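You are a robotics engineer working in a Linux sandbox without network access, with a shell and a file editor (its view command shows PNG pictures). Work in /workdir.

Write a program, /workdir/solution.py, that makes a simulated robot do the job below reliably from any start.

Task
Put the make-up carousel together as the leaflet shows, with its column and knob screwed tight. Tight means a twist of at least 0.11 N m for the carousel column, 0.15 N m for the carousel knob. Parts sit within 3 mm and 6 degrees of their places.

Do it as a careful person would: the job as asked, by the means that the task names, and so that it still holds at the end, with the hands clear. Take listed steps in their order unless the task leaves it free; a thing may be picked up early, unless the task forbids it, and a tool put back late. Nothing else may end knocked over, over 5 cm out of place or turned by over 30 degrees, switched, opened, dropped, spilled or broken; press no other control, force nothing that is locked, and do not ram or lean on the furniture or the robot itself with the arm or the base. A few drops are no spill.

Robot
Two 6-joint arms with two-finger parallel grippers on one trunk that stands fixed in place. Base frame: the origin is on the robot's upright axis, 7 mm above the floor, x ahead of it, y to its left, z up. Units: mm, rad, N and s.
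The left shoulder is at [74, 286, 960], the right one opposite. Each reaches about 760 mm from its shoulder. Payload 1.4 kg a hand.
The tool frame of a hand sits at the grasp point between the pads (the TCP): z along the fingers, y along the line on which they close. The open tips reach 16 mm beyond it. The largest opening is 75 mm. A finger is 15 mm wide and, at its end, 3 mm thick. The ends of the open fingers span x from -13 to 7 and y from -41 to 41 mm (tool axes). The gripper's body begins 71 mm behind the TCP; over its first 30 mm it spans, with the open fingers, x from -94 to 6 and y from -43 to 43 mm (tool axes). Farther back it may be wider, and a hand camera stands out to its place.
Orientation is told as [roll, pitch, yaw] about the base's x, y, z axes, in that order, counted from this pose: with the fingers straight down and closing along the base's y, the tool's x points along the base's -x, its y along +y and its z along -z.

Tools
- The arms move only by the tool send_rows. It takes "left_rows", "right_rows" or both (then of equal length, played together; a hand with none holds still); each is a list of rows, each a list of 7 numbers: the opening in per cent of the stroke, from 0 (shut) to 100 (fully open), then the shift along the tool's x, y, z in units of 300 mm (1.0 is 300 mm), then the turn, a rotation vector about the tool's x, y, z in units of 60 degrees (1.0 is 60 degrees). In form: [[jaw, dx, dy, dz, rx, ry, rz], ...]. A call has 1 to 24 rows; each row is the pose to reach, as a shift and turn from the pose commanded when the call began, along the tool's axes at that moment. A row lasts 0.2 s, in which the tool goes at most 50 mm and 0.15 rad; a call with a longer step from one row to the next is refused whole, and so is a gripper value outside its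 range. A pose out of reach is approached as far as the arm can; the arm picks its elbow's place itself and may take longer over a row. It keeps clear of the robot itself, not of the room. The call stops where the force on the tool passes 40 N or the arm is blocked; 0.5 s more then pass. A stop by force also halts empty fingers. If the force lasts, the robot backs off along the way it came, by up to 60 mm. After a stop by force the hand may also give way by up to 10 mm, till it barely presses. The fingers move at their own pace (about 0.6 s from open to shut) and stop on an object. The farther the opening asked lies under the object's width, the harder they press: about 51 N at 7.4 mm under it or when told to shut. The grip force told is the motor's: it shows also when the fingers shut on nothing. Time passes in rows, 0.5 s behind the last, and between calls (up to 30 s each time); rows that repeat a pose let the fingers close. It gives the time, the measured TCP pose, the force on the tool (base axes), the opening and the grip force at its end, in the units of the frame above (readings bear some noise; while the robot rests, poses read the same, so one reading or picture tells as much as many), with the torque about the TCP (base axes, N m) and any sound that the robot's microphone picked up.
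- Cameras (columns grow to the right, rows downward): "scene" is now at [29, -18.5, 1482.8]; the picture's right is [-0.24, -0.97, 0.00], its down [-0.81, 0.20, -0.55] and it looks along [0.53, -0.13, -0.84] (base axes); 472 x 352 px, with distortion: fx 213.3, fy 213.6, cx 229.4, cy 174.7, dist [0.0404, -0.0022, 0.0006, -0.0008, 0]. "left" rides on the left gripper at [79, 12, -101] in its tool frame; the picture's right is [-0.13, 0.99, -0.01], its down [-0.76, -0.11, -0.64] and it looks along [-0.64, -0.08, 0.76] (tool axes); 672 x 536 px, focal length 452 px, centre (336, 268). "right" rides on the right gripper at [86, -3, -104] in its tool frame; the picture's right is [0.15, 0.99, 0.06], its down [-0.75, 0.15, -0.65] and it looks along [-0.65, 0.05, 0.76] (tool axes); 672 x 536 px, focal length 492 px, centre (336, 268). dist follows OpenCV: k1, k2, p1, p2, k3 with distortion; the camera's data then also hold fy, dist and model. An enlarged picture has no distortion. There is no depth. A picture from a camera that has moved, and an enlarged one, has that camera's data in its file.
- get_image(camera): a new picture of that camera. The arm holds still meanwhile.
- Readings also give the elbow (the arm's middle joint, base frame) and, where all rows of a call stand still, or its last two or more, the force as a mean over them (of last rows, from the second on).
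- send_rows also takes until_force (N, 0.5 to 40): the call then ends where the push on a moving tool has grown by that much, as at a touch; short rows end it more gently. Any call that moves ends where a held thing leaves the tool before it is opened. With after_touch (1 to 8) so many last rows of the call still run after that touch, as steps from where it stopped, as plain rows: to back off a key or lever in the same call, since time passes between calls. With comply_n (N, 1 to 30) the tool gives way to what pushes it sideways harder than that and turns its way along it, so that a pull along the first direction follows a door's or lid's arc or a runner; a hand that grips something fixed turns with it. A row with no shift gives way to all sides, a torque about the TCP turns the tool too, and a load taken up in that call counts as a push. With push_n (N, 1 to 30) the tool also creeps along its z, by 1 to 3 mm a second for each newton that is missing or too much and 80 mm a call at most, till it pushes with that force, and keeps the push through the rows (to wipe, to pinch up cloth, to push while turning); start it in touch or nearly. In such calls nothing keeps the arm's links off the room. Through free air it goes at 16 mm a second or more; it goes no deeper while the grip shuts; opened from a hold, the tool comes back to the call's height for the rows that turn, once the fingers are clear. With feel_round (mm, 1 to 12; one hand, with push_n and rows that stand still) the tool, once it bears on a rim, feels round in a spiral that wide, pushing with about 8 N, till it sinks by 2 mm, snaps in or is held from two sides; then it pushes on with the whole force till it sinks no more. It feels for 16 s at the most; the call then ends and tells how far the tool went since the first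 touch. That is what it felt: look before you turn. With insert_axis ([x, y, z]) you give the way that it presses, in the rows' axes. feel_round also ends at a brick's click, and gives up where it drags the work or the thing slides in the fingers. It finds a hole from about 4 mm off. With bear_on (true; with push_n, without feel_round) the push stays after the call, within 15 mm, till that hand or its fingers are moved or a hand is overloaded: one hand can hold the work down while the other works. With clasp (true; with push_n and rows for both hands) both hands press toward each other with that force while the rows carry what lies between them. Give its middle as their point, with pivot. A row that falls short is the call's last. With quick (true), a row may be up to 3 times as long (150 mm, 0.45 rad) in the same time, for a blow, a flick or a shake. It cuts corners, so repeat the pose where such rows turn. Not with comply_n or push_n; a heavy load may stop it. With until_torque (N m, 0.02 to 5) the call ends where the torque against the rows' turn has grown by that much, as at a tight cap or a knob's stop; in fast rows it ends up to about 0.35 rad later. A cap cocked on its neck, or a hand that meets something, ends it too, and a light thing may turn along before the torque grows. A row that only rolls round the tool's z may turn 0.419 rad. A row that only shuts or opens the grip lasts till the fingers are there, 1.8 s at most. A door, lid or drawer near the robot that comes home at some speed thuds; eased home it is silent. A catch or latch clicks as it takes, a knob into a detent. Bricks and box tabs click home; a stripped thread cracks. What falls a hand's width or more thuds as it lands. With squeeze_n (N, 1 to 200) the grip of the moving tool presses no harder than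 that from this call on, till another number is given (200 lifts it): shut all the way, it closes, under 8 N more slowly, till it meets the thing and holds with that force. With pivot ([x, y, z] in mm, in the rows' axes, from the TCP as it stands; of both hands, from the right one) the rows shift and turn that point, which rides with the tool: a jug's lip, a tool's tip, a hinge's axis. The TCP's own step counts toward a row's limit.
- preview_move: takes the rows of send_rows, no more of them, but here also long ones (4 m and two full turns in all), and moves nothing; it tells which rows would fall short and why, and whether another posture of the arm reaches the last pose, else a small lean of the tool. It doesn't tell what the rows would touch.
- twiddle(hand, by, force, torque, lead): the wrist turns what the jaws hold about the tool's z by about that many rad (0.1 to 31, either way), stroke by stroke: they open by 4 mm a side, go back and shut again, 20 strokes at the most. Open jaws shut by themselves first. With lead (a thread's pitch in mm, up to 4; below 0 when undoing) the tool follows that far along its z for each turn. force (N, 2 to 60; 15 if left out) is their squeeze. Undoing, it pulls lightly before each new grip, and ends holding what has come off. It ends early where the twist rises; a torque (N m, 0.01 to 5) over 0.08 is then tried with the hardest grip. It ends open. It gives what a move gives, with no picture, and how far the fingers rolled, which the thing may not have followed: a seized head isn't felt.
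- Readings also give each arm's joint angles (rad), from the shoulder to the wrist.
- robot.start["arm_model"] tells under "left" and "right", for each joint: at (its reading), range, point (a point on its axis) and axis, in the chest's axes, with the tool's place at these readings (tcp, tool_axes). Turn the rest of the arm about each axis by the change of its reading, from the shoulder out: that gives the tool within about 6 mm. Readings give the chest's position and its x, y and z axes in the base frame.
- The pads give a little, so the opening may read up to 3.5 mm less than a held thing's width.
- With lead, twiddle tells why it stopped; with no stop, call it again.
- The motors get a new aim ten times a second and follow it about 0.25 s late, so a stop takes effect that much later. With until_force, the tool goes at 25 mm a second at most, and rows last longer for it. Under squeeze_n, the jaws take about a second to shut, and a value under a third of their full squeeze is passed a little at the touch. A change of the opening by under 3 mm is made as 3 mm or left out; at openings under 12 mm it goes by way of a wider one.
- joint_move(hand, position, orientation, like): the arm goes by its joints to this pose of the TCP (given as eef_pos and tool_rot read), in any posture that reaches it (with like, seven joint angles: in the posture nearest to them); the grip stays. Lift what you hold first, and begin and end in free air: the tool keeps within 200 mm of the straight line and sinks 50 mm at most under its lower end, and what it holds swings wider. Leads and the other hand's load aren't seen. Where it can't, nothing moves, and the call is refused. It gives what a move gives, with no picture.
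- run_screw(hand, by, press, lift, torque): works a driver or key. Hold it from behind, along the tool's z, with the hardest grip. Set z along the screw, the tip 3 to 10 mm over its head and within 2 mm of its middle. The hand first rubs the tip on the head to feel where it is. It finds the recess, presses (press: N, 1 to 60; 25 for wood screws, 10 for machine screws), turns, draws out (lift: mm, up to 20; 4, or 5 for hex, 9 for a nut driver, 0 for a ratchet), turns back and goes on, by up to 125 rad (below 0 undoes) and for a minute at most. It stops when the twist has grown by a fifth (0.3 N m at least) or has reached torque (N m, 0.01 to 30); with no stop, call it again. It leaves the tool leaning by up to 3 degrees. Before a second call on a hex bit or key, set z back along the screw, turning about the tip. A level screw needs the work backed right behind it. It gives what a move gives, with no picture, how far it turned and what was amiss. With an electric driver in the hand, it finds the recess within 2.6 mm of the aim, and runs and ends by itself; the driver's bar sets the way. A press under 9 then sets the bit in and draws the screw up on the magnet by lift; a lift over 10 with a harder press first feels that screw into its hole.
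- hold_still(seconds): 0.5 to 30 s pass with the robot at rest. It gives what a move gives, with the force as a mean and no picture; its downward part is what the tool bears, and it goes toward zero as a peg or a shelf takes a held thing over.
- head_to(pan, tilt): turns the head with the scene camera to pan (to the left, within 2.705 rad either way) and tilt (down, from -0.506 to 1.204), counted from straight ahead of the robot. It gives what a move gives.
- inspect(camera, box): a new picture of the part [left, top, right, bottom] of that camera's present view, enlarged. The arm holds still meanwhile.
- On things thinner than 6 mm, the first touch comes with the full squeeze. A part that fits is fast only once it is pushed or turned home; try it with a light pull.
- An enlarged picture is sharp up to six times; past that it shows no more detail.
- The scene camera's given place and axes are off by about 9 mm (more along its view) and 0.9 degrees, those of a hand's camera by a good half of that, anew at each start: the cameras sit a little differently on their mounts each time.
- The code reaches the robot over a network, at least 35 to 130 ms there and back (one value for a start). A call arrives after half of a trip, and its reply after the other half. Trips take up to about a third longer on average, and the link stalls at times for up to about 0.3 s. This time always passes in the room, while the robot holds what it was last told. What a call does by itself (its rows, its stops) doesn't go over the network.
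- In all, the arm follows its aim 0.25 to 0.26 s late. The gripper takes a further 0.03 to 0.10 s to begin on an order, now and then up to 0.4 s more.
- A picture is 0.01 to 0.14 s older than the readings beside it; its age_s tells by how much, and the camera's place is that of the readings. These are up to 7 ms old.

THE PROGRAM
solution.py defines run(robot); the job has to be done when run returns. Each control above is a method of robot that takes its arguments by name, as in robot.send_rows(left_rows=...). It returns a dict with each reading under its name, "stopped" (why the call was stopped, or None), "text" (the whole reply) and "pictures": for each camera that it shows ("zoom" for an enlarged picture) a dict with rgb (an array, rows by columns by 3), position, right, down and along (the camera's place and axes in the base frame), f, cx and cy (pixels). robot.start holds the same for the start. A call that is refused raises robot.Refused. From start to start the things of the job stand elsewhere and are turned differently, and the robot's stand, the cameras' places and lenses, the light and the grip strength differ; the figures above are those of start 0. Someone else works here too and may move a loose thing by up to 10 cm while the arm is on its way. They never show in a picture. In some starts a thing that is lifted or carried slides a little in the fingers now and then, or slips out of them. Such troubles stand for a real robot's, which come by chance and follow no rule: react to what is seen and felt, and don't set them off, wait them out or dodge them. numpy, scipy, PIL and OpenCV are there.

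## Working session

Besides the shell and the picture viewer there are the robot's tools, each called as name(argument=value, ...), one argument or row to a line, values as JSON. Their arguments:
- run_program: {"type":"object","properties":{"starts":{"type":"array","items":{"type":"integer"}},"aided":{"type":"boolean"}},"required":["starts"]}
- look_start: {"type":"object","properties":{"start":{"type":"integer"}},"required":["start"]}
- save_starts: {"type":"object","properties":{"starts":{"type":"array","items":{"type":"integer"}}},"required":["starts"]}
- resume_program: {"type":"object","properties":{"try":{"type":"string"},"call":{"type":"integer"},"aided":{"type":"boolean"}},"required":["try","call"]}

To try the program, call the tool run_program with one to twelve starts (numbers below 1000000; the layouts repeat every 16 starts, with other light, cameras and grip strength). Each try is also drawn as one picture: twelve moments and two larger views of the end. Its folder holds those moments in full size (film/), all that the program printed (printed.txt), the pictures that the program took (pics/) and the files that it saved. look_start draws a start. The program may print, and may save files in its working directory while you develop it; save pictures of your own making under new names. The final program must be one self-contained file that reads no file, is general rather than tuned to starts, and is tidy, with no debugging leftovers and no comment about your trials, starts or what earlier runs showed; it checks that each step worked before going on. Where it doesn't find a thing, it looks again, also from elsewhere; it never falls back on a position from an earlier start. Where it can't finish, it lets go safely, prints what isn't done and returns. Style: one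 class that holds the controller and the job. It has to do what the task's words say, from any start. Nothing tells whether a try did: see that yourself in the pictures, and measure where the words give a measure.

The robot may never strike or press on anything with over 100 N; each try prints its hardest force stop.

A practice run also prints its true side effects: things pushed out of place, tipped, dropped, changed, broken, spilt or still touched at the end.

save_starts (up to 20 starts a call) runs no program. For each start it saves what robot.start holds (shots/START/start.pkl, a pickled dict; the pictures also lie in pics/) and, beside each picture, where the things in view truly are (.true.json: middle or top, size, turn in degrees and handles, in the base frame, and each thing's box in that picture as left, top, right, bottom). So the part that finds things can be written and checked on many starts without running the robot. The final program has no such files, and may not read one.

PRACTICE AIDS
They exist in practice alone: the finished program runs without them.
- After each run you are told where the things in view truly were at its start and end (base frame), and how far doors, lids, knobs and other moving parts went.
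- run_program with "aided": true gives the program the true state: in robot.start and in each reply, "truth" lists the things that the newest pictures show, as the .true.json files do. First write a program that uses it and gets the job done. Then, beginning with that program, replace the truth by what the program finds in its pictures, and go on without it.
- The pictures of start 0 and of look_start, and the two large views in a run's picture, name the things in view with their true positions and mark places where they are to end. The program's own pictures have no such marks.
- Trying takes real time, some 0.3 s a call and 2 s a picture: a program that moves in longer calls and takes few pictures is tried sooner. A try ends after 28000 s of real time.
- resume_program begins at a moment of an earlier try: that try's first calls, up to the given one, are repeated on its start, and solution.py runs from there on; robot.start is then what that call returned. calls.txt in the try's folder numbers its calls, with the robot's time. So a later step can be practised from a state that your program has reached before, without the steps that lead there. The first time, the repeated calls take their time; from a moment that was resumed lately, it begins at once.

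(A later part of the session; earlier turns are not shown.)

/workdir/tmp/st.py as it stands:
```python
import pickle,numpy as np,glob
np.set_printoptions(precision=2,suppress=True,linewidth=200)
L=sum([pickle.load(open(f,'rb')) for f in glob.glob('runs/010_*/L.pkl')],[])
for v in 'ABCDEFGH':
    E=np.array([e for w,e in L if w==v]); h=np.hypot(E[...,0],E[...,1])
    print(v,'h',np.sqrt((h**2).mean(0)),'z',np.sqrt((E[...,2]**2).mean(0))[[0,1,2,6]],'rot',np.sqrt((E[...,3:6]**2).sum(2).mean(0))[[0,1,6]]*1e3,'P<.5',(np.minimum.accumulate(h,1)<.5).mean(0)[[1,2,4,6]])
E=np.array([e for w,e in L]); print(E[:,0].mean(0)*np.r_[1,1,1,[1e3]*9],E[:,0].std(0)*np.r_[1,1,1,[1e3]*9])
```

View /workdir/tmp/a.png

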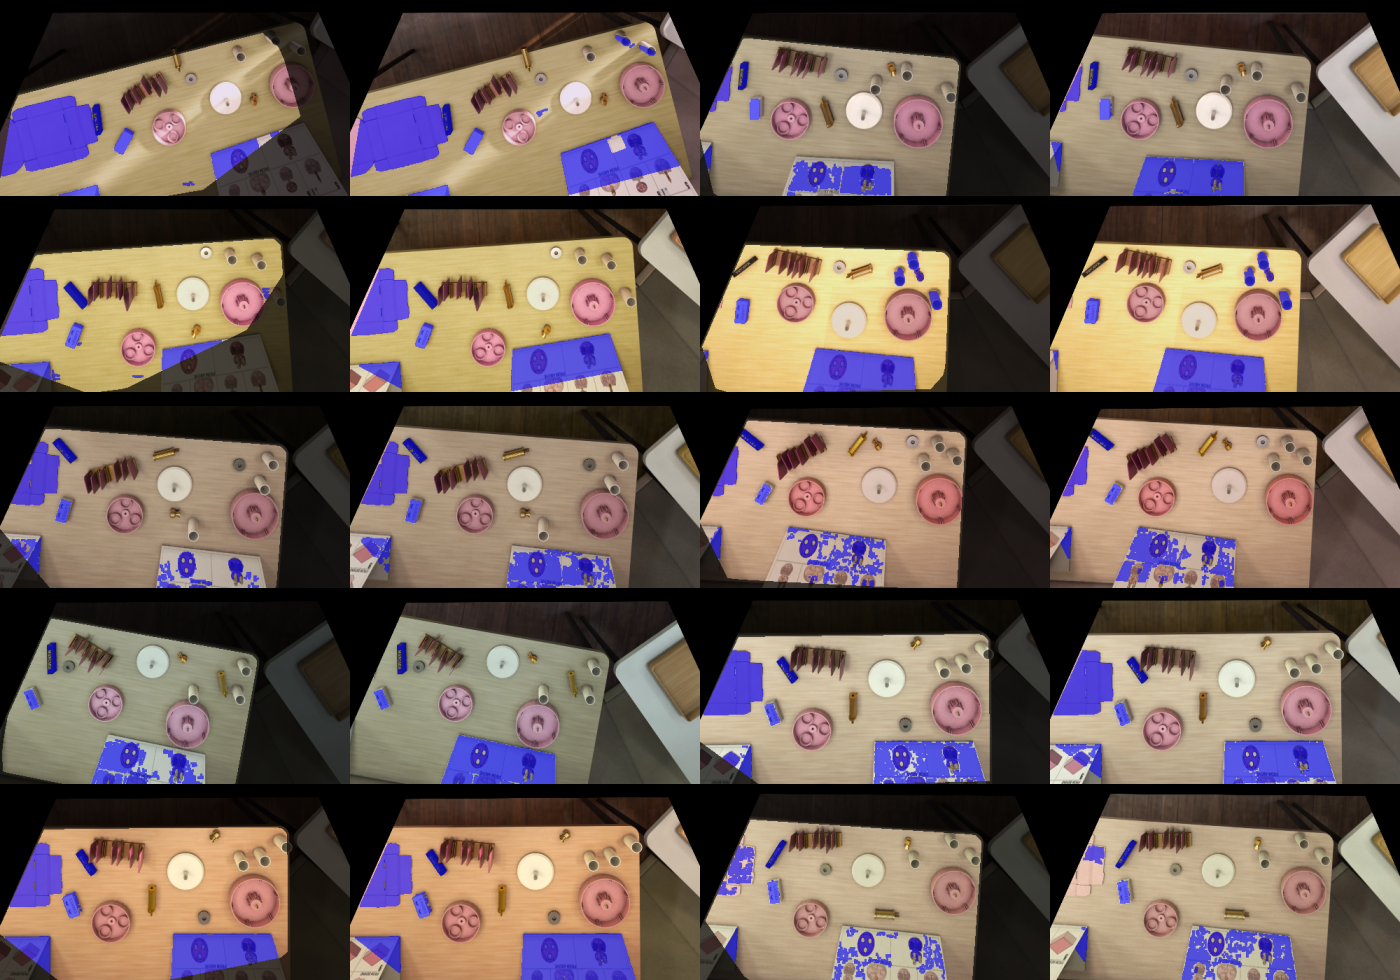

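```bash
cd /workdir && ls && cat tmp/f1.py && cat tools/t6.py && ls -d src_*
```

```text
build.sh
pics
runs
shots
solution.py
src
src_031
src_033
src_037
src_038
src_039
src_040
start0
tmp
tools
import sys; sys.path.insert(0,'/workdir/tools')
from st import *
run,start,n=map(int,sys.argv[1:4]); kind=sys.argv[4]; way=int(sys.argv[5])
if not n:
    L=open(f'/workdir/runs/{run:03d}_start{start}/log.txt').read().split('\n'); n0=[int(l.split()[0]) for l in L if 'CHECKPOINT prepare' in l][0]
    n=[int(l.split()[0]) for l in L if 'look H' in l and int(l.split()[0])<=n0 and 'foo' in l and 'upp' in l and 'cup' in l and int(l.split()[0])<60][-1]
j,v=state(run,start,n); j.mishaps=0
print([t[1:3] for t in truth(j,kind)])
for p in j.of_kind(kind):
    if len(sys.argv)>6 and p.pose is not None and not p.fitted: j.lose(p)
p=[p for p in j.of_kind(kind) if p.pose is None][0]
colours=j.view_colours(v); out=[]
for pose in j.sightings(v,p,way,colours):
    p.marked,p.upright,p.way=True,np.inf,way
    j.put(p,pose,(3,3,.6,.03,.03,.12) if way<2 else (6,3,8,.15,.15,.12))
    ov=j.overlaps(p); fit=j.fit(v,p,True)
    if fit:
        seen=fit.pose; shape=p.shape
        def share(colour, points): return round(float(sample(colours[colour], project(v, apply(seen, points))[None]).mean()),2)
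        pts=coloured_points(shape, inverse(seen)[:3, 3]) * j.scale
        out.append((round(float(fit.score),2),len(fit.edges),j.middle(p).round().tolist(),pose[:3,2 if kind!='divider' else 1].round(1).tolist(),'ov' if ov else '',bool(j.looks_right(v,p,seen,colours)),share(shape.colour,pts),share('plum',shape.inside),share('pink',shape.inside),share("plum", shape.edges[:, :3] * 1.25 - 6 * UP)))
    p.pose=None
for o in sorted(out,reverse=True)[:9 if kind=='divider' else 4]: print(*o)
"""find_all from scratch on the recorded second survey: t6.py run:start ..."""
import sys; sys.path.insert(0,'/workdir/tools')
from st import *
from multiprocessing import Pool
def one(a):
    run,s=map(int,a.split(':')); L=open(f'/workdir/runs/{run:03d}_start{s}/log.txt').read().split('\n')
    n0=[int(l.split()[0]) for l in L if 'CHECKPOINT prepare' in l][0]
    n0=[int(l.split()[0]) for l in L if 'look H' in l and int(l.split()[0])<=n0 and 'foo' in l and 'upp' in l and 'cup' in l and int(l.split()[0])<60][-1]
    j,v=state(run,s,n0); j.prepared=False; j.mishaps=0; j.random=np.random.default_rng(0)
    if v.size[0]<1000: return a+' no survey'
    for p in j.parts: j.lose(p); p.doubted=False; p.upright=0
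    t=time.time(); j.map_table(v); j.find_all(v); j.find_holder(v)
    e=[]; pickle.dump((j.state,[(p.kind,p.pose) for p in j.parts]),open(f'/workdir/tmp/t6_{s}.pkl','wb'))
    c=project(v,apply(inverse(j.locate_camera(v)[0]),np.median([j.middle(p) for p in j.known() if p.kind=='divider'],0)[None]))[0]*3
    cv2.imwrite(f'/workdir/tmp/t6_{s}.png',cv2.getRectSubPix(overlay(j,v,sc=3),(800,600),tuple(c))[...,::-1])
    for p in j.known():
        if p is j.holder: continue
        m=j.middle(p); c=np.array([t['centre'] for t in j.truth if NAMES.get(t['name'])==p.kind]+[[0,0,0]])[:,:2]; e.append(m[:2]-c[length(c-m[:2]).argmin()])
    if not e: return a+' nothing'
    e=length(e-np.median(e,0))
    return f"{a} {time.time()-t:.0f}s lost {[p.kind for p in j.parts if p.pose is None]} off {[(p.kind,round(x)) for p,x in zip(j.known(),e) if 11<x<300]}"
if __name__=='__main__':
    args=sys.argv[1:] or [f"{int(d.split('/')[-1][:3])}:{d.split('start')[-1]}" for r in ('021','032') for d in sorted(glob.glob(f'/workdir/runs/{r}_start*'))]
    for r in Pool(2).imap(one,args): print(r)
src_031
src_033
src_037
src_038
src_039
src_040
```

```bash
cd /workdir && wc -l src/*.py && diff -ru src_040 src | head -200
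```

```text
   558 src/a_geometry.py
   262 src/b_vision.py
   681 src/c_estimate.py
   254 src/d_motion.py
   468 src/e_handling.py
   427 src/f_job.py
  2650 total
diff -ru src_040/b_vision.py src/b_vision.py
--- src_040/b_vision.py	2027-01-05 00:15:53.942006902 +0000
+++ src/b_vision.py	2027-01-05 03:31:49.327567523 +0000
@@ -196,6 +196,11 @@
                         np.zeros((280, 500))])
 
 
+def depth_in(mask):
+    """How far each cell of a table map lies inside a mask."""
+    return MAP_CELL * cv2.distanceTransform(np.uint8(mask), cv2.DIST_L2, 5)
+
+
 def on_map(values, points):
     """A table map's values under points in the world."""
     cells = ((points[..., :2] - MAP_CORNER) / MAP_CELL).round().astype(int)
@@ -203,6 +208,16 @@
     return values[cells[..., 0], cells[..., 1]]
 
 
+def largest_patch(mask):
+    """The largest part of a mask that hangs together by more than thin threads."""
+    _, labels, sizes, _ = cv2.connectedComponentsWithStats(cv2.erode(np.uint8(mask), np.ones((5, 5))))
+    return labels == 1 + np.r_[sizes[1:, cv2.CC_STAT_AREA], 0].argmax()
+
+
+def table_like(bright, red, blue):
+    return (abs(red + bright / 10) < 0.07) & (abs(blue) < 0.11) & (bright > -0.9)
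+
+
 def table_tints(image, pixels):
     """Brightness, redness and blueness of an image on log scales, counted from those of the table.
 
@@ -219,6 +234,13 @@
     if bleached[at].mean() > 0.2 and shaded[at].any():
         tint[..., 1:] -= np.median(tint[at][shaded[at], 1:], axis=0)
         tint[bleached & (blue > -0.11) & (red < 0.07)] = 0
+    # Under lights of different colours the table's tint drifts from place to place.
+    even = cv2.morphologyEx(tint[..., 0], cv2.MORPH_GRADIENT, np.ones((4, 4))) < 0.14
+    for _ in range(4):
+        table = np.float32(largest_patch(table_like(*np.moveaxis(tint, -1, 0)) & even))
+        share = np.maximum(cv2.blur(table, (200, 200)), 0.1)
+        for channel, drift in ((red, red + tint[..., 0] / 10), (blue, blue)):
+            channel -= cv2.blur(table * drift, (200, 200)) / share
     return tint
 
 
@@ -228,7 +250,7 @@
     pink = (red > 0.07) & (blue > 0) & (red + blue > 0.18) & (bright > -1)
     # A strong light turns the rim of a divider pink.
     gleaming = cv2.morphologyEx(np.uint8(pink), cv2.MORPH_TOPHAT, np.ones((19, 19))) > 0
-    table = (abs(red + bright / 10) < 0.07) & (abs(blue) < 0.11) & (bright > -0.9)
+    table = table_like(bright, red, blue)
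     # A bright patch of the table's tint is a thing if its edges are sharp, and light if they are soft.
     sheen, share = (cv2.blur(np.float32(table * value), (200, 200)) for value in (bright.clip(0, 0.2), 1))
     step = cv2.morphologyEx(bright, cv2.MORPH_GRADIENT, np.ones((4, 4)))
diff -ru src_040/c_estimate.py src/c_estimate.py
--- src_040/c_estimate.py	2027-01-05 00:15:53.942093942 +0000
+++ src/c_estimate.py	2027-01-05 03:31:26.437429180 +0000
@@ -403,17 +403,16 @@
         pixels = project(view, apply(inverse(self.locate_camera(view)[0]), MAP_POINTS))
         colours = self.view_colours(view)
         bare, lit = (sample(colours[colour], pixels) > 0.5 for colour in ("table", "lit"))
-        _, labels, sizes, _ = cv2.connectedComponentsWithStats(
-            cv2.erode(lit.astype(np.uint8), np.ones((5, 5))))
-        largest = labels == 1 + sizes[1:, cv2.CC_STAT_AREA].argmax()
-        table = cv2.fillConvexPoly(np.zeros(bare.shape, np.uint8),
-                                   cv2.convexHull(cv2.findNonZero(largest.astype(np.uint8))), 1)
-        self.table_room = MAP_CELL * cv2.distanceTransform(table, cv2.DIST_L2, 5)
+        spots = cv2.findNonZero(np.uint8(largest_patch(lit)))
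+        if spots is None:
+            raise RuntimeError("the table is not to be seen")
+        table = cv2.fillConvexPoly(np.zeros(bare.shape, np.uint8), cv2.convexHull(spots), 1)
+        self.table_room = depth_in(table) - depth_in(1 - table)
         foreign = table & ~bare & (sample(self.unexplained(view), pixels) > 0.5)
         _, labels, sizes, _ = cv2.connectedComponentsWithStats(
             cv2.morphologyEx(foreign, cv2.MORPH_OPEN, np.ones((3, 3))))
         foreign = (labels > 0) & (sizes[labels, cv2.CC_STAT_AREA] > 50)
-        self.free_room = MAP_CELL * cv2.distanceTransform(np.uint8(~foreign), cv2.DIST_L2, 5)
+        self.free_room = depth_in(~foreign)
 
     def rest_poses(self, part, way):
         """Poses of a part that rests on the table in a way; propped up, it has its middle at the origin."""
@@ -447,7 +446,7 @@
         for x, y in zip(*grid(np.arange(290, 900, 105), np.arange(-680, 640, 105))):
             spots = np.c_[x + dx, y + dy, height + 0 * dx]
             near = sample(density, project(view, apply(camera, spots))[None])[0] > 0.06
-            near &= (on_map(self.table_room, spots) > 0) & (self.reach_to(spots).min(0) < 790)
+            near &= (on_map(self.table_room, spots) > -40 * self.mishaps) & (self.reach_to(spots).min(0) < 790)
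             for rest in rests if near.any() else ():
                 eye = inverse(camera @ shift(x, y) @ rest)[:3, 3] / self.scale
                 edges = outline(part.shape, eye, part.shape.fold <= 2)
diff -ru src_040/d_motion.py src/d_motion.py
--- src_040/d_motion.py	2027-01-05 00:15:53.942160992 +0000
+++ src/d_motion.py	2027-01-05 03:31:26.437184120 +0000
@@ -146,7 +146,7 @@
             wanted = np.minimum(gaps[0] + 80 * share, max(gaps[-1], -8) + 80 * (1 - share))
             lack = np.maximum(np.minimum(wanted, 25) - gaps, 0)
             if load:
-                inland = on_map(self.table_room, frames[-1][:, :3, 3])
+                inland = on_map(self.table_room, frames[-1][:, :3, 3]).clip(0)
                 lack += 0.2 * np.maximum(min(inland[0], inland[-1], 80) - inland, 0)
             cost = length(lack) + 5 * np.linalg.norm(detour)
             if not best or cost < best.cost:
```

```bash
cd /workdir && cat src/c_estimate.py
```

```text
# ---------------------------------------------------------------- the job

TABLE, SCALE, HEAD = 0, 1, slice(2, 8)
GOOD_FIT, SURE_FIT = 0.41, 0.46
NUDGED = np.array([4, 4, 0.3, 0.005, 0.005, 0.1])
SLIPPED = np.array([4, 0.3, 4, 0.03, 0.15, 0.03])
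SEARCH_ORDER = ("lower tier", "upper tier", "foot", "divider", "cup", "column", "knob", "ring")
# The ways in which a loose part may rest: as it was laid out, on another side, or on another part.
USUAL, TOPPLED, PROPPED = range(3)
FOREIGN_HEIGHT, TRUNK_RADIUS, ARMS_APART = 28, 140, 12
JOINT_SPARE, RISE, PINCH = 0.06, 65, 19
ABOVE, BEHIND, ALONG = np.array([(1, 0), (0.1, 1), (0, 1)])
PITCH, MOST_TURNS, SNUG, TIGHT = 1.25, 12, 0.22, 0.42
ATTEMPTS, MOST_STEPS, REGRASP_COST = 6, 40, 6
# The detours that are tried first, as changes of the joints midway, early and late on a way.
LIFT, STRETCH = np.array([(0, -1, 0, 1, 0, 0), (0, 0.5, -1, 0.5, 0, 0)])
EMPTY_DETOURS = [np.outer((up, 0, 0), LIFT) for up in np.arange(0, 0.8, 0.1)]
LOADED_DETOURS = sorted((np.outer((0.5, 0.6, 0.6), up * LIFT) + np.outer((out, 0, 0), STRETCH)
                         for up in np.arange(0, 0.5, 0.04) for out in (0, 0.15, 0.3)), key=np.linalg.norm)


class CarouselJob:
    """The estimate of the world, the control of both arms and the job's steps."""

    def __init__(self, robot):
        self.robot = robot
        self.random = np.random.default_rng(0)
        self.state = np.array([738.0, 1.0, 0, 0, 0, 0, 0, 0])
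        self.covariance = np.diag([10, 0.05, 5, 5, 8, 0.01, 0.01, 0.01]) ** 2
        self.arms = [self.make_arm("left", 1), self.make_arm("right", -1)]
        self.parts = [Record(slot=self.add_states(np.zeros(6)), kind=kind, shape=shape, pose=None,
                             parent=None, arm=None, seat=None, fitted=False, tight=False,
                             way=USUAL, marked=True, upright=0, doubted=False, seen=None, style=None)
                      for kind, shape in SHAPES.items() for _ in range(COUNTS.get(kind, 1))]
        self.foot, self.ring, self.lower, self.column, self.upper, self.knob, self.holder = (
            part for part in self.parts if part.kind not in COUNTS)
        self.lens = robot.start["pictures"]["scene"]
        self.table_room = self.free_room = np.full(MAP_POINTS.shape[:2], 999.0)
        self.overview = self.reserved = None
        self.prepared, self.mishaps, self.mistakes = False, 0, []
        self.note(robot.start)

    # ------------------------------------------------------------ the estimate

    @property
    def scale(self):
        return self.state[SCALE]

    def add_states(self, spreads):
        first = len(self.state)
        self.state = np.pad(self.state, (0, len(spreads)))
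        self.covariance = np.pad(self.covariance, (0, len(spreads)))
        self.covariance[first:, first:] = np.diag(spreads) ** 2
        return slice(first, len(self.state))

    def make_arm(self, name, side):
        base, read = shift(60, side * 300, 960), read_pose(self.robot.start, name)
        return Record(name=name, side=side, base=base, read=read, aim=read,
                      joints=joints_for(base, read), directions=np.zeros(6),
                      opening=STROKE, jaw=STROKE,
                      mount=inverse(read) @ camera_pose(self.robot.start["pictures"][name]),
                      mount_slot=self.add_states([3.3, 3.3, 4.5, 0.006, 0.006, 0.006]),
                      base_slot=self.add_states(BASE_ERRORS),
                      error_slot=self.add_states(np.ones(JOINT_ERRORS.size + len(BUILD_ERRORS))),
                      drift_slot=self.add_states(DRIFT))

    def note(self, reply):
        """Take in the readings that a call gave."""
        self.reply = reply
        for arm in self.arms:
            arm.opening = reply[arm.name + "_grip_width"]
            self.note_pose(arm, read_pose(reply, arm.name))

    def note_pose(self, arm, read):
        joints = joints_for(arm.base, read)
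        change = joints - arm.joints
        arm.read, arm.joints = read, joints
        arm.directions = np.clip(arm.directions + change / 0.003, -1, 1)
        arm.frames = joint_frames(arm.base, joints)
        arm.twists = error_twists(arm.frames, joints, arm.directions)
        # What the error model leaves over is new at every posture.
        kept, slot = np.exp(-length(change) / 0.5), arm.drift_slot
        self.state[slot] *= kept
        self.covariance[slot] *= kept
        self.covariance[:, slot] *= kept
        self.unsettle(arm, np.sqrt(1 - kept ** 2) * np.interp(joints[2], (0.3, 0.9), (2.5, 1)))

    def floor(self):
        """The base frame in the world, and the slopes of its twist by the state."""
        slopes = np.zeros((6, len(self.state)))
        slopes[2, TABLE] = -1
        return shift(z=-self.state[TABLE]), slopes

    def corrected(self, pose, slopes, slot):
        """A pose and its slopes, after the twist that the state holds in a slot."""
        pose = pose @ motion(self.state[slot])
        slopes[:, slot] += adjoint(pose)
        return pose, slopes

    def locate_hand(self, arm):
        error, slopes = self.floor()
        twist, twist_slopes = base_error(arm.joints, self.state[arm.base_slot])
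        slopes[:, arm.base_slot] = adjoint(error @ arm.base) @ twist_slopes
        error = error @ arm.base @ motion(twist) @ inverse(arm.base)
        for twists, step in zip(arm.twists, motion(arm.twists @ self.state[arm.error_slot])):
            slopes[:, arm.error_slot] += adjoint(error) @ twists
            error = error @ step
        return self.corrected(error @ arm.read, slopes, arm.drift_slot)

    def locate_camera(self, view):
        if view.arm:
            hand, slopes = self.locate_hand(view.arm)
            return self.corrected(hand @ view.arm.mount, slopes, view.arm.mount_slot)
        floor, slopes = self.floor()
        return self.corrected(floor @ view.given, slopes, HEAD)

    def locate_carrier(self, part):
        if part.arm:
            return self.locate_hand(part.arm)
        if part.parent:
            return self.locate(part.parent)
        return np.eye(4), np.zeros((6, len(self.state)))

    def locate(self, part):
        carrier, slopes = self.locate_carrier(part)
        return self.corrected(carrier @ part.pose, slopes, part.slot)

    def where(self, part):
        return self.locate(part)[0]

    def hand(self, arm):
        return self.locate_hand(arm)[0]

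    def loosen(self, part, spreads, frame=None):
        """Allow for a motion of the part, given in a frame (level axes if none)."""
        pose = self.where(part)
        frame = shift(*self.middle(part)) if frame is None else frame
        root = adjoint(inverse(pose) @ frame) * spreads
        self.covariance[part.slot, part.slot] += root @ root.T

    def middle(self, part):
        return self.where(part)[:3] @ (0, 0, part.shape.height * self.scale / 2, 1)

    def put(self, part, pose, spreads, parent=None, arm=None, frame=None, kept=(0,) * 6):
        """Set a part's pose in the world and what carries it from now on.

        What is known of the twist components that are marked in kept is carried
        over. These and the new spreads are in the frame (level axes if none).
        """
        slopes = self.locate(part)[1] if any(kept) else 0
        part.parent, part.arm = parent, arm
        carrier, carrier_slopes = self.locate_carrier(part)
        part.pose = inverse(carrier) @ pose
        frame = shift(*self.middle(part)) if frame is None else frame
        rows = ((adjoint(inverse(pose) @ frame) * kept) @ adjoint(inverse(frame))
                @ (slopes - carrier_slopes))
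        self.covariance[part.slot] = rows @ self.covariance
        self.covariance[:, part.slot] = self.covariance @ rows.T
        self.loosen(part, spreads, frame)

    def spread(self, slopes, blur):
        return slopes @ self.covariance @ slopes.T + np.diag(blur ** 2)

    def update(self, fit):
        """Take a fitted outline into the estimate."""
        cross = self.covariance @ fit.slopes.T
        gain = cross @ np.linalg.inv(np.eye(7) + fit.information @ self.spread(fit.slopes, fit.blur))
        self.state += gain @ fit.pull
        self.covariance -= gain @ fit.information @ cross.T
        self.covariance = (self.covariance + self.covariance.T) / 2
        for part in self.known():
            part.pose = part.pose @ motion(self.state[part.slot])
            self.state[part.slot] = 0

    def known(self):
        return [part for part in self.parts if part.pose is not None]

    def of_kind(self, kind):
        return [part for part in self.parts if part.kind == kind]

    def lose(self, part):
        part.pose = part.parent = part.arm = part.seen = None
        part.fitted = part.tight = False

    def in_holder(self, part):
        return part.kind == "divider" and not (part.arm or part.parent) and part.pose[2, 2] > 0.93

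    def robot_balls(self, arm):
        """Balls that fill an arm and its hand, in the world."""
        return np.r_[move_balls(self.hand(arm), hand_balls(arm.opening, arm.mount[:3, 3])),
                     move_balls(self.floor()[0], arm_balls(arm.frames))]

    # ------------------------------------------------------------ seeing

    def view_from(self, picture, arm=None):
        """A view, with what stands in the way of sight at this moment."""
        view = make_view(picture, arm)
        if arm:
            self.note_pose(arm, view.given @ inverse(arm.mount))
        view.balls = move_balls(inverse(self.locate_camera(view)[0]),
                                np.vstack([self.robot_balls(each) for each in self.arms]))
        return view

    def hand_view(self, arm):
        return self.view_from(self.robot.get_image(camera=arm.name)["pictures"][arm.name], arm)

    def in_sight(self, view, part, pose, seen, points):
        """Which points of a part can be seen; pose is in the world, seen in the camera."""
        local = apply(seen, points)
        shown = in_picture(view, project(view, local)) & (local[:, 2] > 40)
        if not shown.any():
            return shown
        eye = inverse(seen)[:3, 3]
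        shown &= ~hidden_by_part(part.shape, points / self.scale, eye / self.scale, -0.4)
        shown &= ~hidden_by_balls(view.balls, local, np.zeros(3))
        line = unit(local.mean(0))
        size = length(local - local.mean(0)).max()
        for other in self.known():
            if other is part:
                continue
            frame = inverse(pose) @ self.where(other)
            middle = (seen @ frame)[:3] @ (0, 0, other.shape.height / 2, 1)
            reach = size + 1.1 * np.hypot(other.shape.radius, other.shape.height / 2)
            if length(middle - line * (middle @ line)) < reach:
                both = apply(inverse(frame), np.r_[points, [eye]]) / self.scale
                shown &= ~hidden_by_part(other.shape, both[:-1], both[-1], 0)
        return shown

    def visible_edges(self, view, part, pose, seen):
        edges = outline(part.shape, inverse(seen)[:3, 3] / self.scale, part.marked) * self.scale
        if self.in_holder(part):
            edges = edges[edges[:, 2] > 12]
        return edges[self.in_sight(view, part, pose, seen, edges[:, :3])]

    def fit(self, view, part, sighted=False):
        """Fit a part's outline near where it is expected; None if it isn't in sight.

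        A part that was just sighted in this view keeps to its place in it.
        """
        camera, camera_slopes = self.locate_camera(view)
        pose, slopes = self.locate(part)
        seen = inverse(camera) @ pose
        slopes = np.r_[adjoint(inverse(pose)) @ (slopes - camera_slopes),
                       np.eye(1, len(self.state), SCALE) / self.scale]
        blur = 0.1 * np.r_[1, 1, 1, np.full(4, 1 / part.shape.radius)]
        spread = 1.5 * self.spread(slopes, 4 * blur)
        facing = abs(unit(inverse(seen)[:3, 3])[1]) if part.kind == "divider" else np.inf
        # Seen edge on, a plate tells little of how it lies within its own plane.
        blur[[0, 2, 4]] *= 1 + 1.5 / max(facing, 0.08) ** 2
        blur *= 10 if part is self.holder else 1
        if sighted:
            across = np.c_[np.cross(unit(inverse(seen)[:3, 3]), np.eye(3)), np.zeros((3, 4))]
            spread = np.linalg.inv(np.linalg.inv(spread) + across.T @ across / 3 ** 2)
        fit = fit_outline(view, lambda at: self.visible_edges(view, part, pose, at),
                          seen, spread, self.random)
        if fit:
            fit.slopes, fit.blur, fit.facing = slopes, blur, facing
        return fit

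    def surprise(self, fit):
        """The square of how far a fit would move the estimate, in standard deviations."""
        spread = self.spread(fit.slopes, fit.blur)
        pull = np.linalg.solve(np.eye(7) + fit.information @ spread, fit.pull)
        return pull @ spread @ pull

    def freedom(self, part):
        """What moves if a part does so unnoticed: the body, its spreads and their frame."""
        if part.arm:
            return part, SLIPPED, self.hand(part.arm)
        if not part.fitted:
            return part, NUDGED, None
        wide = (self.lower, self.upper) if self.lower.fitted else (self.foot,)
        return self.foot, NUDGED * (part in wide), None

    def observe(self, view, part):
        """Look for a part where it is expected, then as far off as it may have moved.

        True if it is there, False if it isn't, None if the view can't tell.
        """
        fit = self.fit(view, part)
        if not fit or len(fit.edges) < np.clip(len(part.shape.edges) / 5, 35, 90):
            return None
        edge_on = fit.facing < 0.15
        if edge_on and (fit.score < GOOD_FIT or self.surprise(fit) > 16):
            return None
        body, spreads, frame = self.freedom(part)
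        if fit.score < SURE_FIT + 0.05 and spreads.any() and not edge_on:
            before = self.covariance.copy()
            self.loosen(body, spreads, frame)
            second = self.fit(view, part)
            self.covariance = before
            if second and second.score > fit.score + 0.05 and len(second.edges) >= 35:
                fit = second
        if fit.score < GOOD_FIT or (self.surprise(fit) > 25 and not spreads.any()):
            return False
        for share in (0.1, 0.3, 1, 3):
            if self.surprise(fit) > 16:
                self.loosen(body, spreads * share, frame)
                if view.arm:
                    self.unsettle(view.arm, 1)
        self.update(fit)
        return True

    def look(self, view, parts=None):
        """Observe the parts in a view, the clearest first, and note which were seen."""
        camera = inverse(self.locate_camera(view)[0])

        def clearness(part):
            pose = self.where(part)
            edges = self.visible_edges(view, part, pose, camera @ pose)
            return len(edges) * (part.kind != "divider")

        parts = sorted(parts or self.known(), key=clearness, reverse=True)
        before, outcomes = self.snapshot(), []
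< truncated lines 317-428 >
... @ turn("y", [0.2, 0, 0, 0, 0, 0])
            heights = shift(z=self.scale * np.array([31, 31, 28, 23, 16, 8]))
            return (yaws[:, None] @ heights @ leans @ centred).reshape(-1, 4, 4)
        if (shape.colour, way) == ("gold", USUAL) or (part.kind, way) == ("cup", TOPPLED):
            return yaws @ shift(z=shape.radius * self.scale) @ turn("y", 90 * DEG) @ centred
        return np.eye(4)[None]

    def likely_poses(self, view, part, rests, colours, fresh):
        """The places on the table where a part's colour and outline match best."""
        camera = inverse(self.locate_camera(view)[0])
        coloured = colours[part.shape.colour]
        density, grown = cv2.blur(coloured * fresh, (25, 25)), cv2.dilate(coloured, np.ones((3, 3)))
        border = edge_directions(cv2.merge([cv2.GaussianBlur(30 * coloured, (0, 0), 1)] * 3))
        view = Record(**{**vars(view),
                         "fields": {0: (edge_field(view, 0) + border) * fresh[..., None]}})
        dx, dy = grid(*[np.arange(-51, 52, 3.0)] * 2)
        height = (rests[0] @ (0, 0, part.shape.height * 0.8, 1))[2]
        poses, scores = [np.zeros((0, 4, 4))], [[]]
        for x, y in zip(*grid(np.arange(290, 900, 105), np.arange(-680, 640, 105))):
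            spots = np.c_[x + dx, y + dy, height + 0 * dx]
            near = sample(density, project(view, apply(camera, spots))[None])[0] > 0.06
            near &= (on_map(self.table_room, spots) > -40 * self.mishaps) & (self.reach_to(spots).min(0) < 790)
            for rest in rests if near.any() else ():
                eye = inverse(camera @ shift(x, y) @ rest)[:3, 3] / self.scale
                edges = outline(part.shape, eye, part.shape.fold <= 2)
                edges = thinned(edges[~hidden_by_part(part.shape, edges[:, :3], eye, -0.4)], 48)
                trial = shift(x + dx[near], y + dy[near]) @ rest
                points = apply(camera @ trial, coloured_points(part.shape, eye)[:20] * self.scale)
                covered = sample(grown, project(view, points)).mean(1)
                match = edge_match(view, edges * self.scale, camera @ trial, 1.5)
                match *= np.minimum(covered / (0.8 if part.kind == "divider" else 0.25), 1) ** 2
                best = np.argsort(-match)[:40]
                poses.append(trial[best])
                scores.append(match[best])
        poses = np.vstack(poses)[np.argsort(-np.concatenate(scores))]
        return spaced(poses, 11, 8 + COUNTS.get(part.kind, 0))

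    def silhouettes(self, view, parts, margin=1):
        """A mask of the pixels that show one of the parts, with a margin of so many more."""
        camera = inverse(self.locate_camera(view)[0])
        mask = np.zeros(view.image.shape[:2], np.float32)
        for part in parts:
            for piece in part.shape.pieces:
                points = apply(camera @ self.where(part), piece * self.scale)
                if points[:, 2].min() > 20:
                    hull = cv2.convexHull(project(view, points).round().astype(np.int32))
                    cv2.fillConvexPoly(mask, hull, 1)
        return cv2.dilate(mask, np.ones((2 * margin + 1,) * 2))

    def unexplained(self, view, ignored=()):
        return 1 - self.silhouettes(view, [part for part in self.known() if part not in ignored])

    def supports(self, part, way):
        """The parts on which another may rest in a way."""
        if way != PROPPED:
            return [self.holder] * (part.kind == "divider")
        return [other for other in (self.lower, self.upper, self.foot)[:3 - self.lower.fitted]
                if other.pose is not None and other is not part and not other.arm]

    def let_fall(self, view, part, pose):
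        """A pose, moved along the line of sight till the part meets the table or another part."""
        points = apply(pose, part.shape.inside * self.scale)
        steps = np.outer(np.arange(-60, 90, 2), unit(points.mean(0) - self.locate_camera(view)[0][:3, 3]))
        moved = (points + steps[:, None]).reshape(-1, 3)
        gaps = np.min([moved[:, 2]] + [self.distance(other, moved) for other in self.known()], 0)
        meets = (gaps.reshape(len(steps), -1) < 1).sum(1) > 2
        return shift(*steps[(meets[1:] > meets[:-1]).argmax()]) @ pose

    def sightings(self, view, part, way, colours):
        """The poses in which a view may show a part that rests in a way."""
        rests, supports = self.rest_poses(part, way), self.supports(part, way)
        fresh = self.unexplained(view, supports)
        if way != PROPPED:
            return self.likely_poses(view, part, rests, colours, fresh)
        return [self.let_fall(view, part, pose) for support in supports
                for pose in self.likely_poses(view, part, shift(z=self.middle(support)[2] + 10) @ rests,
                                              colours, fresh * self.silhouettes(view, [support], 20))]

    def looks_right(self, view, part, seen, colours):
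        """Whether a part, so seen, has its colour; and, unless it is propped up, bare table round it."""
        def share(colour, points):
            return sample(colours[colour], project(view, apply(seen, points))[None]).mean()

        shape = part.shape
        covered = share(shape.colour, coloured_points(shape, inverse(seen)[:3, 3]) * self.scale)
        if part.kind == "divider" and (
                covered < 0.55 or share("plum", shape.edges[:, :3] * 1.25 - 6 * UP) > 0.8
                or share("pink", shape.inside) > share("plum", shape.inside) + 0.5):
            return False
        # Only its stud tells one end of the column from the other.
        if part is self.column and share("table", circle_edge(6, 102)[:, :3] * self.scale) > 0.85:
            return False
        around = apply(inverse(self.where(part)) @ shift(*self.middle(part)[:2]),
                       circle_edge(max(shape.radius, shape.height / 2) + 22, 0)[:, :3])
        return covered > 0.45 if part.way == PROPPED else covered > 0.2 and share("table", around) > 0.2

    def overlaps(self, part):
        """Whether a part, where it is thought to be, would run into another."""
        points = apply(self.where(part), part.shape.inside * self.scale)
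        least = 6 if part.kind == "divider" and part.upright else -0.5 if part.upright else -2
        return any(self.distance(other, points).min() < least
                   for other in self.known() if other not in (part, self.holder))

    def distance(self, part, points):
        """Signed distance of points in the world from a part."""
        local = apply(inverse(self.where(part)), points) / self.scale
        return distance_to(part.shape, local) * self.scale

    def doubts(self, part):
        """How often such a part was thought to be where this one is, to no avail."""
        return sum(kind == part.kind and length(point - self.middle(part)) < 25 for kind, point in self.mistakes)

    def try_out(self, view, part, way, pose, colours):
        """Fit a lost part that may rest at a pose in a way; None unless the view bears that out."""
        plate = part.kind == "divider"
        askew = way == PROPPED or (plate and way == TOPPLED)
        lean = 0.03 if part.kind in ("divider", "knob", "column") or way != USUAL else 0.001
        resting = (8, 0.15, 0.15) if askew else (20 * lean, lean, lean)
        least = SURE_FIT + 0.06 if askew else GOOD_FIT if plate else SURE_FIT
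        fresh = self.unexplained(view, self.supports(part, way))
        part.way, part.marked, part.upright = way, part.shape.fold <= 2 and not askew, 0 if askew else np.inf
        self.put(part, pose, (3 + 3 * askew, 3, *resting, 4 * lean))
        fit = (way == PROPPED or not self.overlaps(part)) and self.fit(view, part, sighted=True)
        good = (fit and fit.score > least and fit.facing > 0.3 * askew and len(fit.edges) > 35 * askew
                and self.looks_right(view, part, fit.pose, colours)
                and sample(fresh, project(view, apply(fit.pose, part.shape.inside))[None]).mean() > 0.1)
        doubts, part.pose = self.doubts(part), None
        if not good:
            return None
        part.doubted = way != USUAL or doubts > 0 or (self.prepared and (plate or fit.score < SURE_FIT + 0.12))
        fit.guess, fit.spreads = (way, pose), (200, 200, *resting, 20 * lean)
        fit.merit = (fit.score - 0.3 - 0.05 * (way == PROPPED)) * np.sqrt(len(fit.edges)) / (1 + 9 * doubts)
        return fit

    def find(self, view, kind, ways, earlier=()):
        """Search a view of the table for the lost parts of one kind that rest in one of the ways."""
        lost = [part for part in self.of_kind(kind) if part.pose is None]
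        if not lost:
            return
        colours, wanted = self.view_colours(view), len(lost)
        guesses = [(way, pose) for way in ways for pose in self.sightings(view, lost[0], way, colours)]
        fits = [self.try_out(view, lost[0], *guess, colours) for guess in (*earlier, *guesses)]
        fits = sorted(filter(None, fits), key=lambda fit: -fit.merit)
        for first in fits:
            fit = (lost and first.score > fits[0].score - 0.1
                   and self.try_out(view, lost[0], *first.guess, colours))
            if fit:
                part = lost.pop(0)
                self.put(part, fit.guess[1], fit.spreads)
                self.update(fit)
                if part.shape.fold > 2:
                    self.observe_turn(view, part)
        if len(lost) < wanted:
            self.find(view, kind, ways, [fit.guess for fit in fits])

    def find_all(self, view):
        """Search a view for the lost parts; after every other mishap, also where they may have fallen."""
        fallen = self.prepared and self.mishaps % 2
        for kind in SEARCH_ORDER:
            if kind != "divider":
                self.find(view, kind, (USUAL, TOPPLED, PROPPED)[:1 + self.prepared + fallen])
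                continue
            if fallen:
                self.find(view, kind, (TOPPLED, PROPPED))
            self.find(view, kind, [USUAL])
            if view is self.overview:
                self.find_holder(view)
        for kind in SEARCH_ORDER:
            self.find(view, kind, [TOPPLED])

    def forget_missing(self, view):
        """Give up the places of the loose parts that a view of the table doesn't bear out."""
        camera, colours = inverse(self.locate_camera(view)[0]), self.view_colours(view)
        for part in self.loose():
            if part.seen and part.kind == "divider" and not part.parent:
                part.seen = bool(self.looks_right(view, part, camera @ self.where(part), colours))
            if part.seen is False:
                self.lose(part)

    def find_carousel(self, view):
        """See anew where the carousel stands and how its tiers are turned."""
        base = self.lower if self.lower.fitted else self.foot
        if base.fitted and base.seen is False:
            now, colours = self.where(base), self.view_colours(view)
            rests = shift(*-now[:2, 3]) @ now[None]
            for pose in self.likely_poses(view, base, rests, colours, 1 - self.silhouettes(view, []))[:1]:
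                self.put(self.foot, pose @ inverse(now) @ self.foot.pose, NUDGED)
            self.look(view)
        dividers = [part for part in self.of_kind("divider") if part.fitted]

        def match(pose):
            self.lower.pose = pose
            return sum(fit.score for fit in (self.fit(view, part) for part in dividers) if fit)

        if self.lower.fitted:
            self.observe_turn(view, self.upper if self.upper.fitted else self.lower)
        if len(dividers) < len(SLOTS) and any(part.seen is False for part in dividers):
            self.lower.pose = max(self.lower.pose @ spins(6), key=match)

    def find_holder(self, view):
        """Search for the holder under the dividers that stand in it."""
        poses = np.array([self.where(part) for part in self.known() if self.in_holder(part)])
        if self.holder.seen or len(poses) < 3:
            return
        self.lose(self.holder)
        camera, shape = inverse(self.locate_camera(view)[0]), self.holder.shape
        guess = (shift(*np.median(poses[:, :2, 3], 0))
                 @ turn("z", np.angle(-np.exp(2j * heading(poses)).sum()) / 2))
        x, y, yaw = grid(np.arange(-50, 51, 2), np.arange(-26, 27, 2), np.arange(-14, 15, 1.5) * DEG)
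        poses = guess @ turn("z", yaw) @ shift(x, y)
        eye = inverse(camera @ guess)[:3, 3] / self.scale
        edges = shape.edges[~hidden_by_part(shape, shape.edges[:, :3], eye, -0.4)]
        masked = Record(**{**vars(view),
                           "fields": {0: edge_field(view, 0) * self.unexplained(view)[..., None]}})
        poses = poses[np.argsort(-edge_match(masked, edges * self.scale, camera @ poses, 1.5))]
        fits = []
        for pose in spaced(poses, 6, 8):
            self.put(self.holder, pose, (2, 2, 0.02, 0.001, 0.001, 0.02))
            fits.append((self.fit(view, self.holder, sighted=True), pose))
        fit, pose = max(fits, key=lambda pair: pair[0].score if pair[0] else 0)
        self.put(self.holder, pose, (30, 30, 0.02, 0.001, 0.001, 0.2))
        if fit and fit.score > GOOD_FIT:
            self.update(fit)

    def observe_top(self, view, part):
        """Weigh up which long edge of a divider has the round corners, and take that as its top."""
        pose, marks = self.where(part), part.shape.edges[:part.shape.marks] * self.scale
        seen = inverse(self.locate_camera(view)[0]) @ pose
        over = shift(z=part.shape.height * self.scale) @ turn("x", np.pi)
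        for sign, way in ((1, np.eye(4)), (-1, over)):
            shown = marks[self.in_sight(view, part, pose @ way, seen @ way, marks[:, :3])]
            if len(shown):
                part.upright += sign * len(shown) * (edge_match(view, shown, seen[None] @ way, 0.7)[0] - 0.1)
        if part.upright < 0:
            part.upright *= -1
            self.put(part, pose @ over, np.zeros(6), part.parent, part.arm, kept=(1,) * 6)

    def observe_turn(self, view, part):
        """Find how a tier is turned, from scratch, by its ribs or seats."""
        pose, shape = self.where(part), part.shape
        seen = inverse(self.locate_camera(view)[0]) @ pose
        fine = turn("z", np.arange(-5, 5, 0.5) * DEG)
        turns, scores = [], []
        for coarse in turn("z", (np.arange(0, 360 / shape.fold, 10) + 5 - 180 / shape.fold) * DEG):
            marks = shape.edges[:shape.marks] * self.scale
            marks = marks[self.in_sight(view, part, pose @ coarse, seen @ coarse, marks[:, :3])]
            if len(marks) > 12:
                turns += list(coarse @ fine)
                scores += list(edge_match(view, marks, seen @ coarse @ fine, 0.7))
        if turns:
            part.marked = True
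            self.put(part, pose @ turns[np.argmax(scores)], (0.5, 0.5, 0, 0, 0, 0.02),
                     part.parent, part.arm, pose, kept=(1, 1, 1, 1, 1, 0))
        return self.observe(view, part)
```

```bash
cd /workdir && ./build.sh; cat build.sh; cat tools/st.py | head -60; timeout 500 python tools/t6.py 38:1010 42:116 2>&1 | cut -c1-300 | tail
```

```text
#!/bin/sh
cd /workdir && cat src/[a-z]_*.py > tools/core.py && python -m py_compile tools/core.py
import sys; sys.path.insert(0,'/workdir/tools')
from off import *
import glob
def state(run,start,n):
    d,v,parts=pickle.load(open(f'/workdir/runs/{run:03d}_start{start}/v{n:04d}.pkl','rb'))
    j=CarouselJob.__new__(CarouselJob)
    cps=sorted(int(f.split('cp')[-1][:-4]) for f in glob.glob(f'/workdir/runs/{run:03d}_start{start}/cp*.pkl'))
    if cps: vars(j).update(pickle.load(open(f'/workdir/runs/{run:03d}_start{start}/cp{([c for c in cps if c<=n] or cps[:1])[-1]}.pkl','rb'))[1])
    j.mistakes=[]; vars(j).update(d); v.image=cv2.imdecode(v.image,1).astype(np.float32)
    for p in j.parts: p.shape=SHAPES[p.kind]; p.way=getattr(p,'way',0)
    if v.size[0]>1000: j.overview=v
    return j,v
def tw(T): return np.r_[T[:3,3],turn_vector(T)/DEG].round(1)
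def truth(j,*kinds):
    return [(NAMES.get(t['name'],t['name'])[:3],t['centre'],t.get('yaw'),t.get('tilt')) for t in j.truth or [] if NAMES.get(t['name']) in kinds]
def cp(run,start,word):
    """the job at the last checkpoint whose line holds word"""
    d=f'/workdir/runs/{run:03d}_start{start}'; L=[l for l in open(d+'/log.txt') if 'CHECKPOINT' in l and word in l]
    if not L: return None
    j=CarouselJob.__new__(CarouselJob); j.n,v=pickle.load(open(f'{d}/cp{int(L[-1].split()[0])}.pkl','rb')); j.mistakes=[]; vars(j).update(v); j.mishaps=0
    for p in j.parts:
        p.shape=SHAPES[p.kind]; p.style=STYLES.get(p.kind,[0])[0]; p.doubted=getattr(p,'doubted',False)
    return j
_cp=cp
def cp(run,start,word):
    j=_cp(run,start,word)
    if j and not hasattr(j,'reserved') and j.spot is not None: j.reserved=np.r_[j.spot,94*j.scale+10][None]
    return j
38:1010 6s lost ['column'] off [('divider', 14)]
42:116 6s lost ['knob'] off []
```

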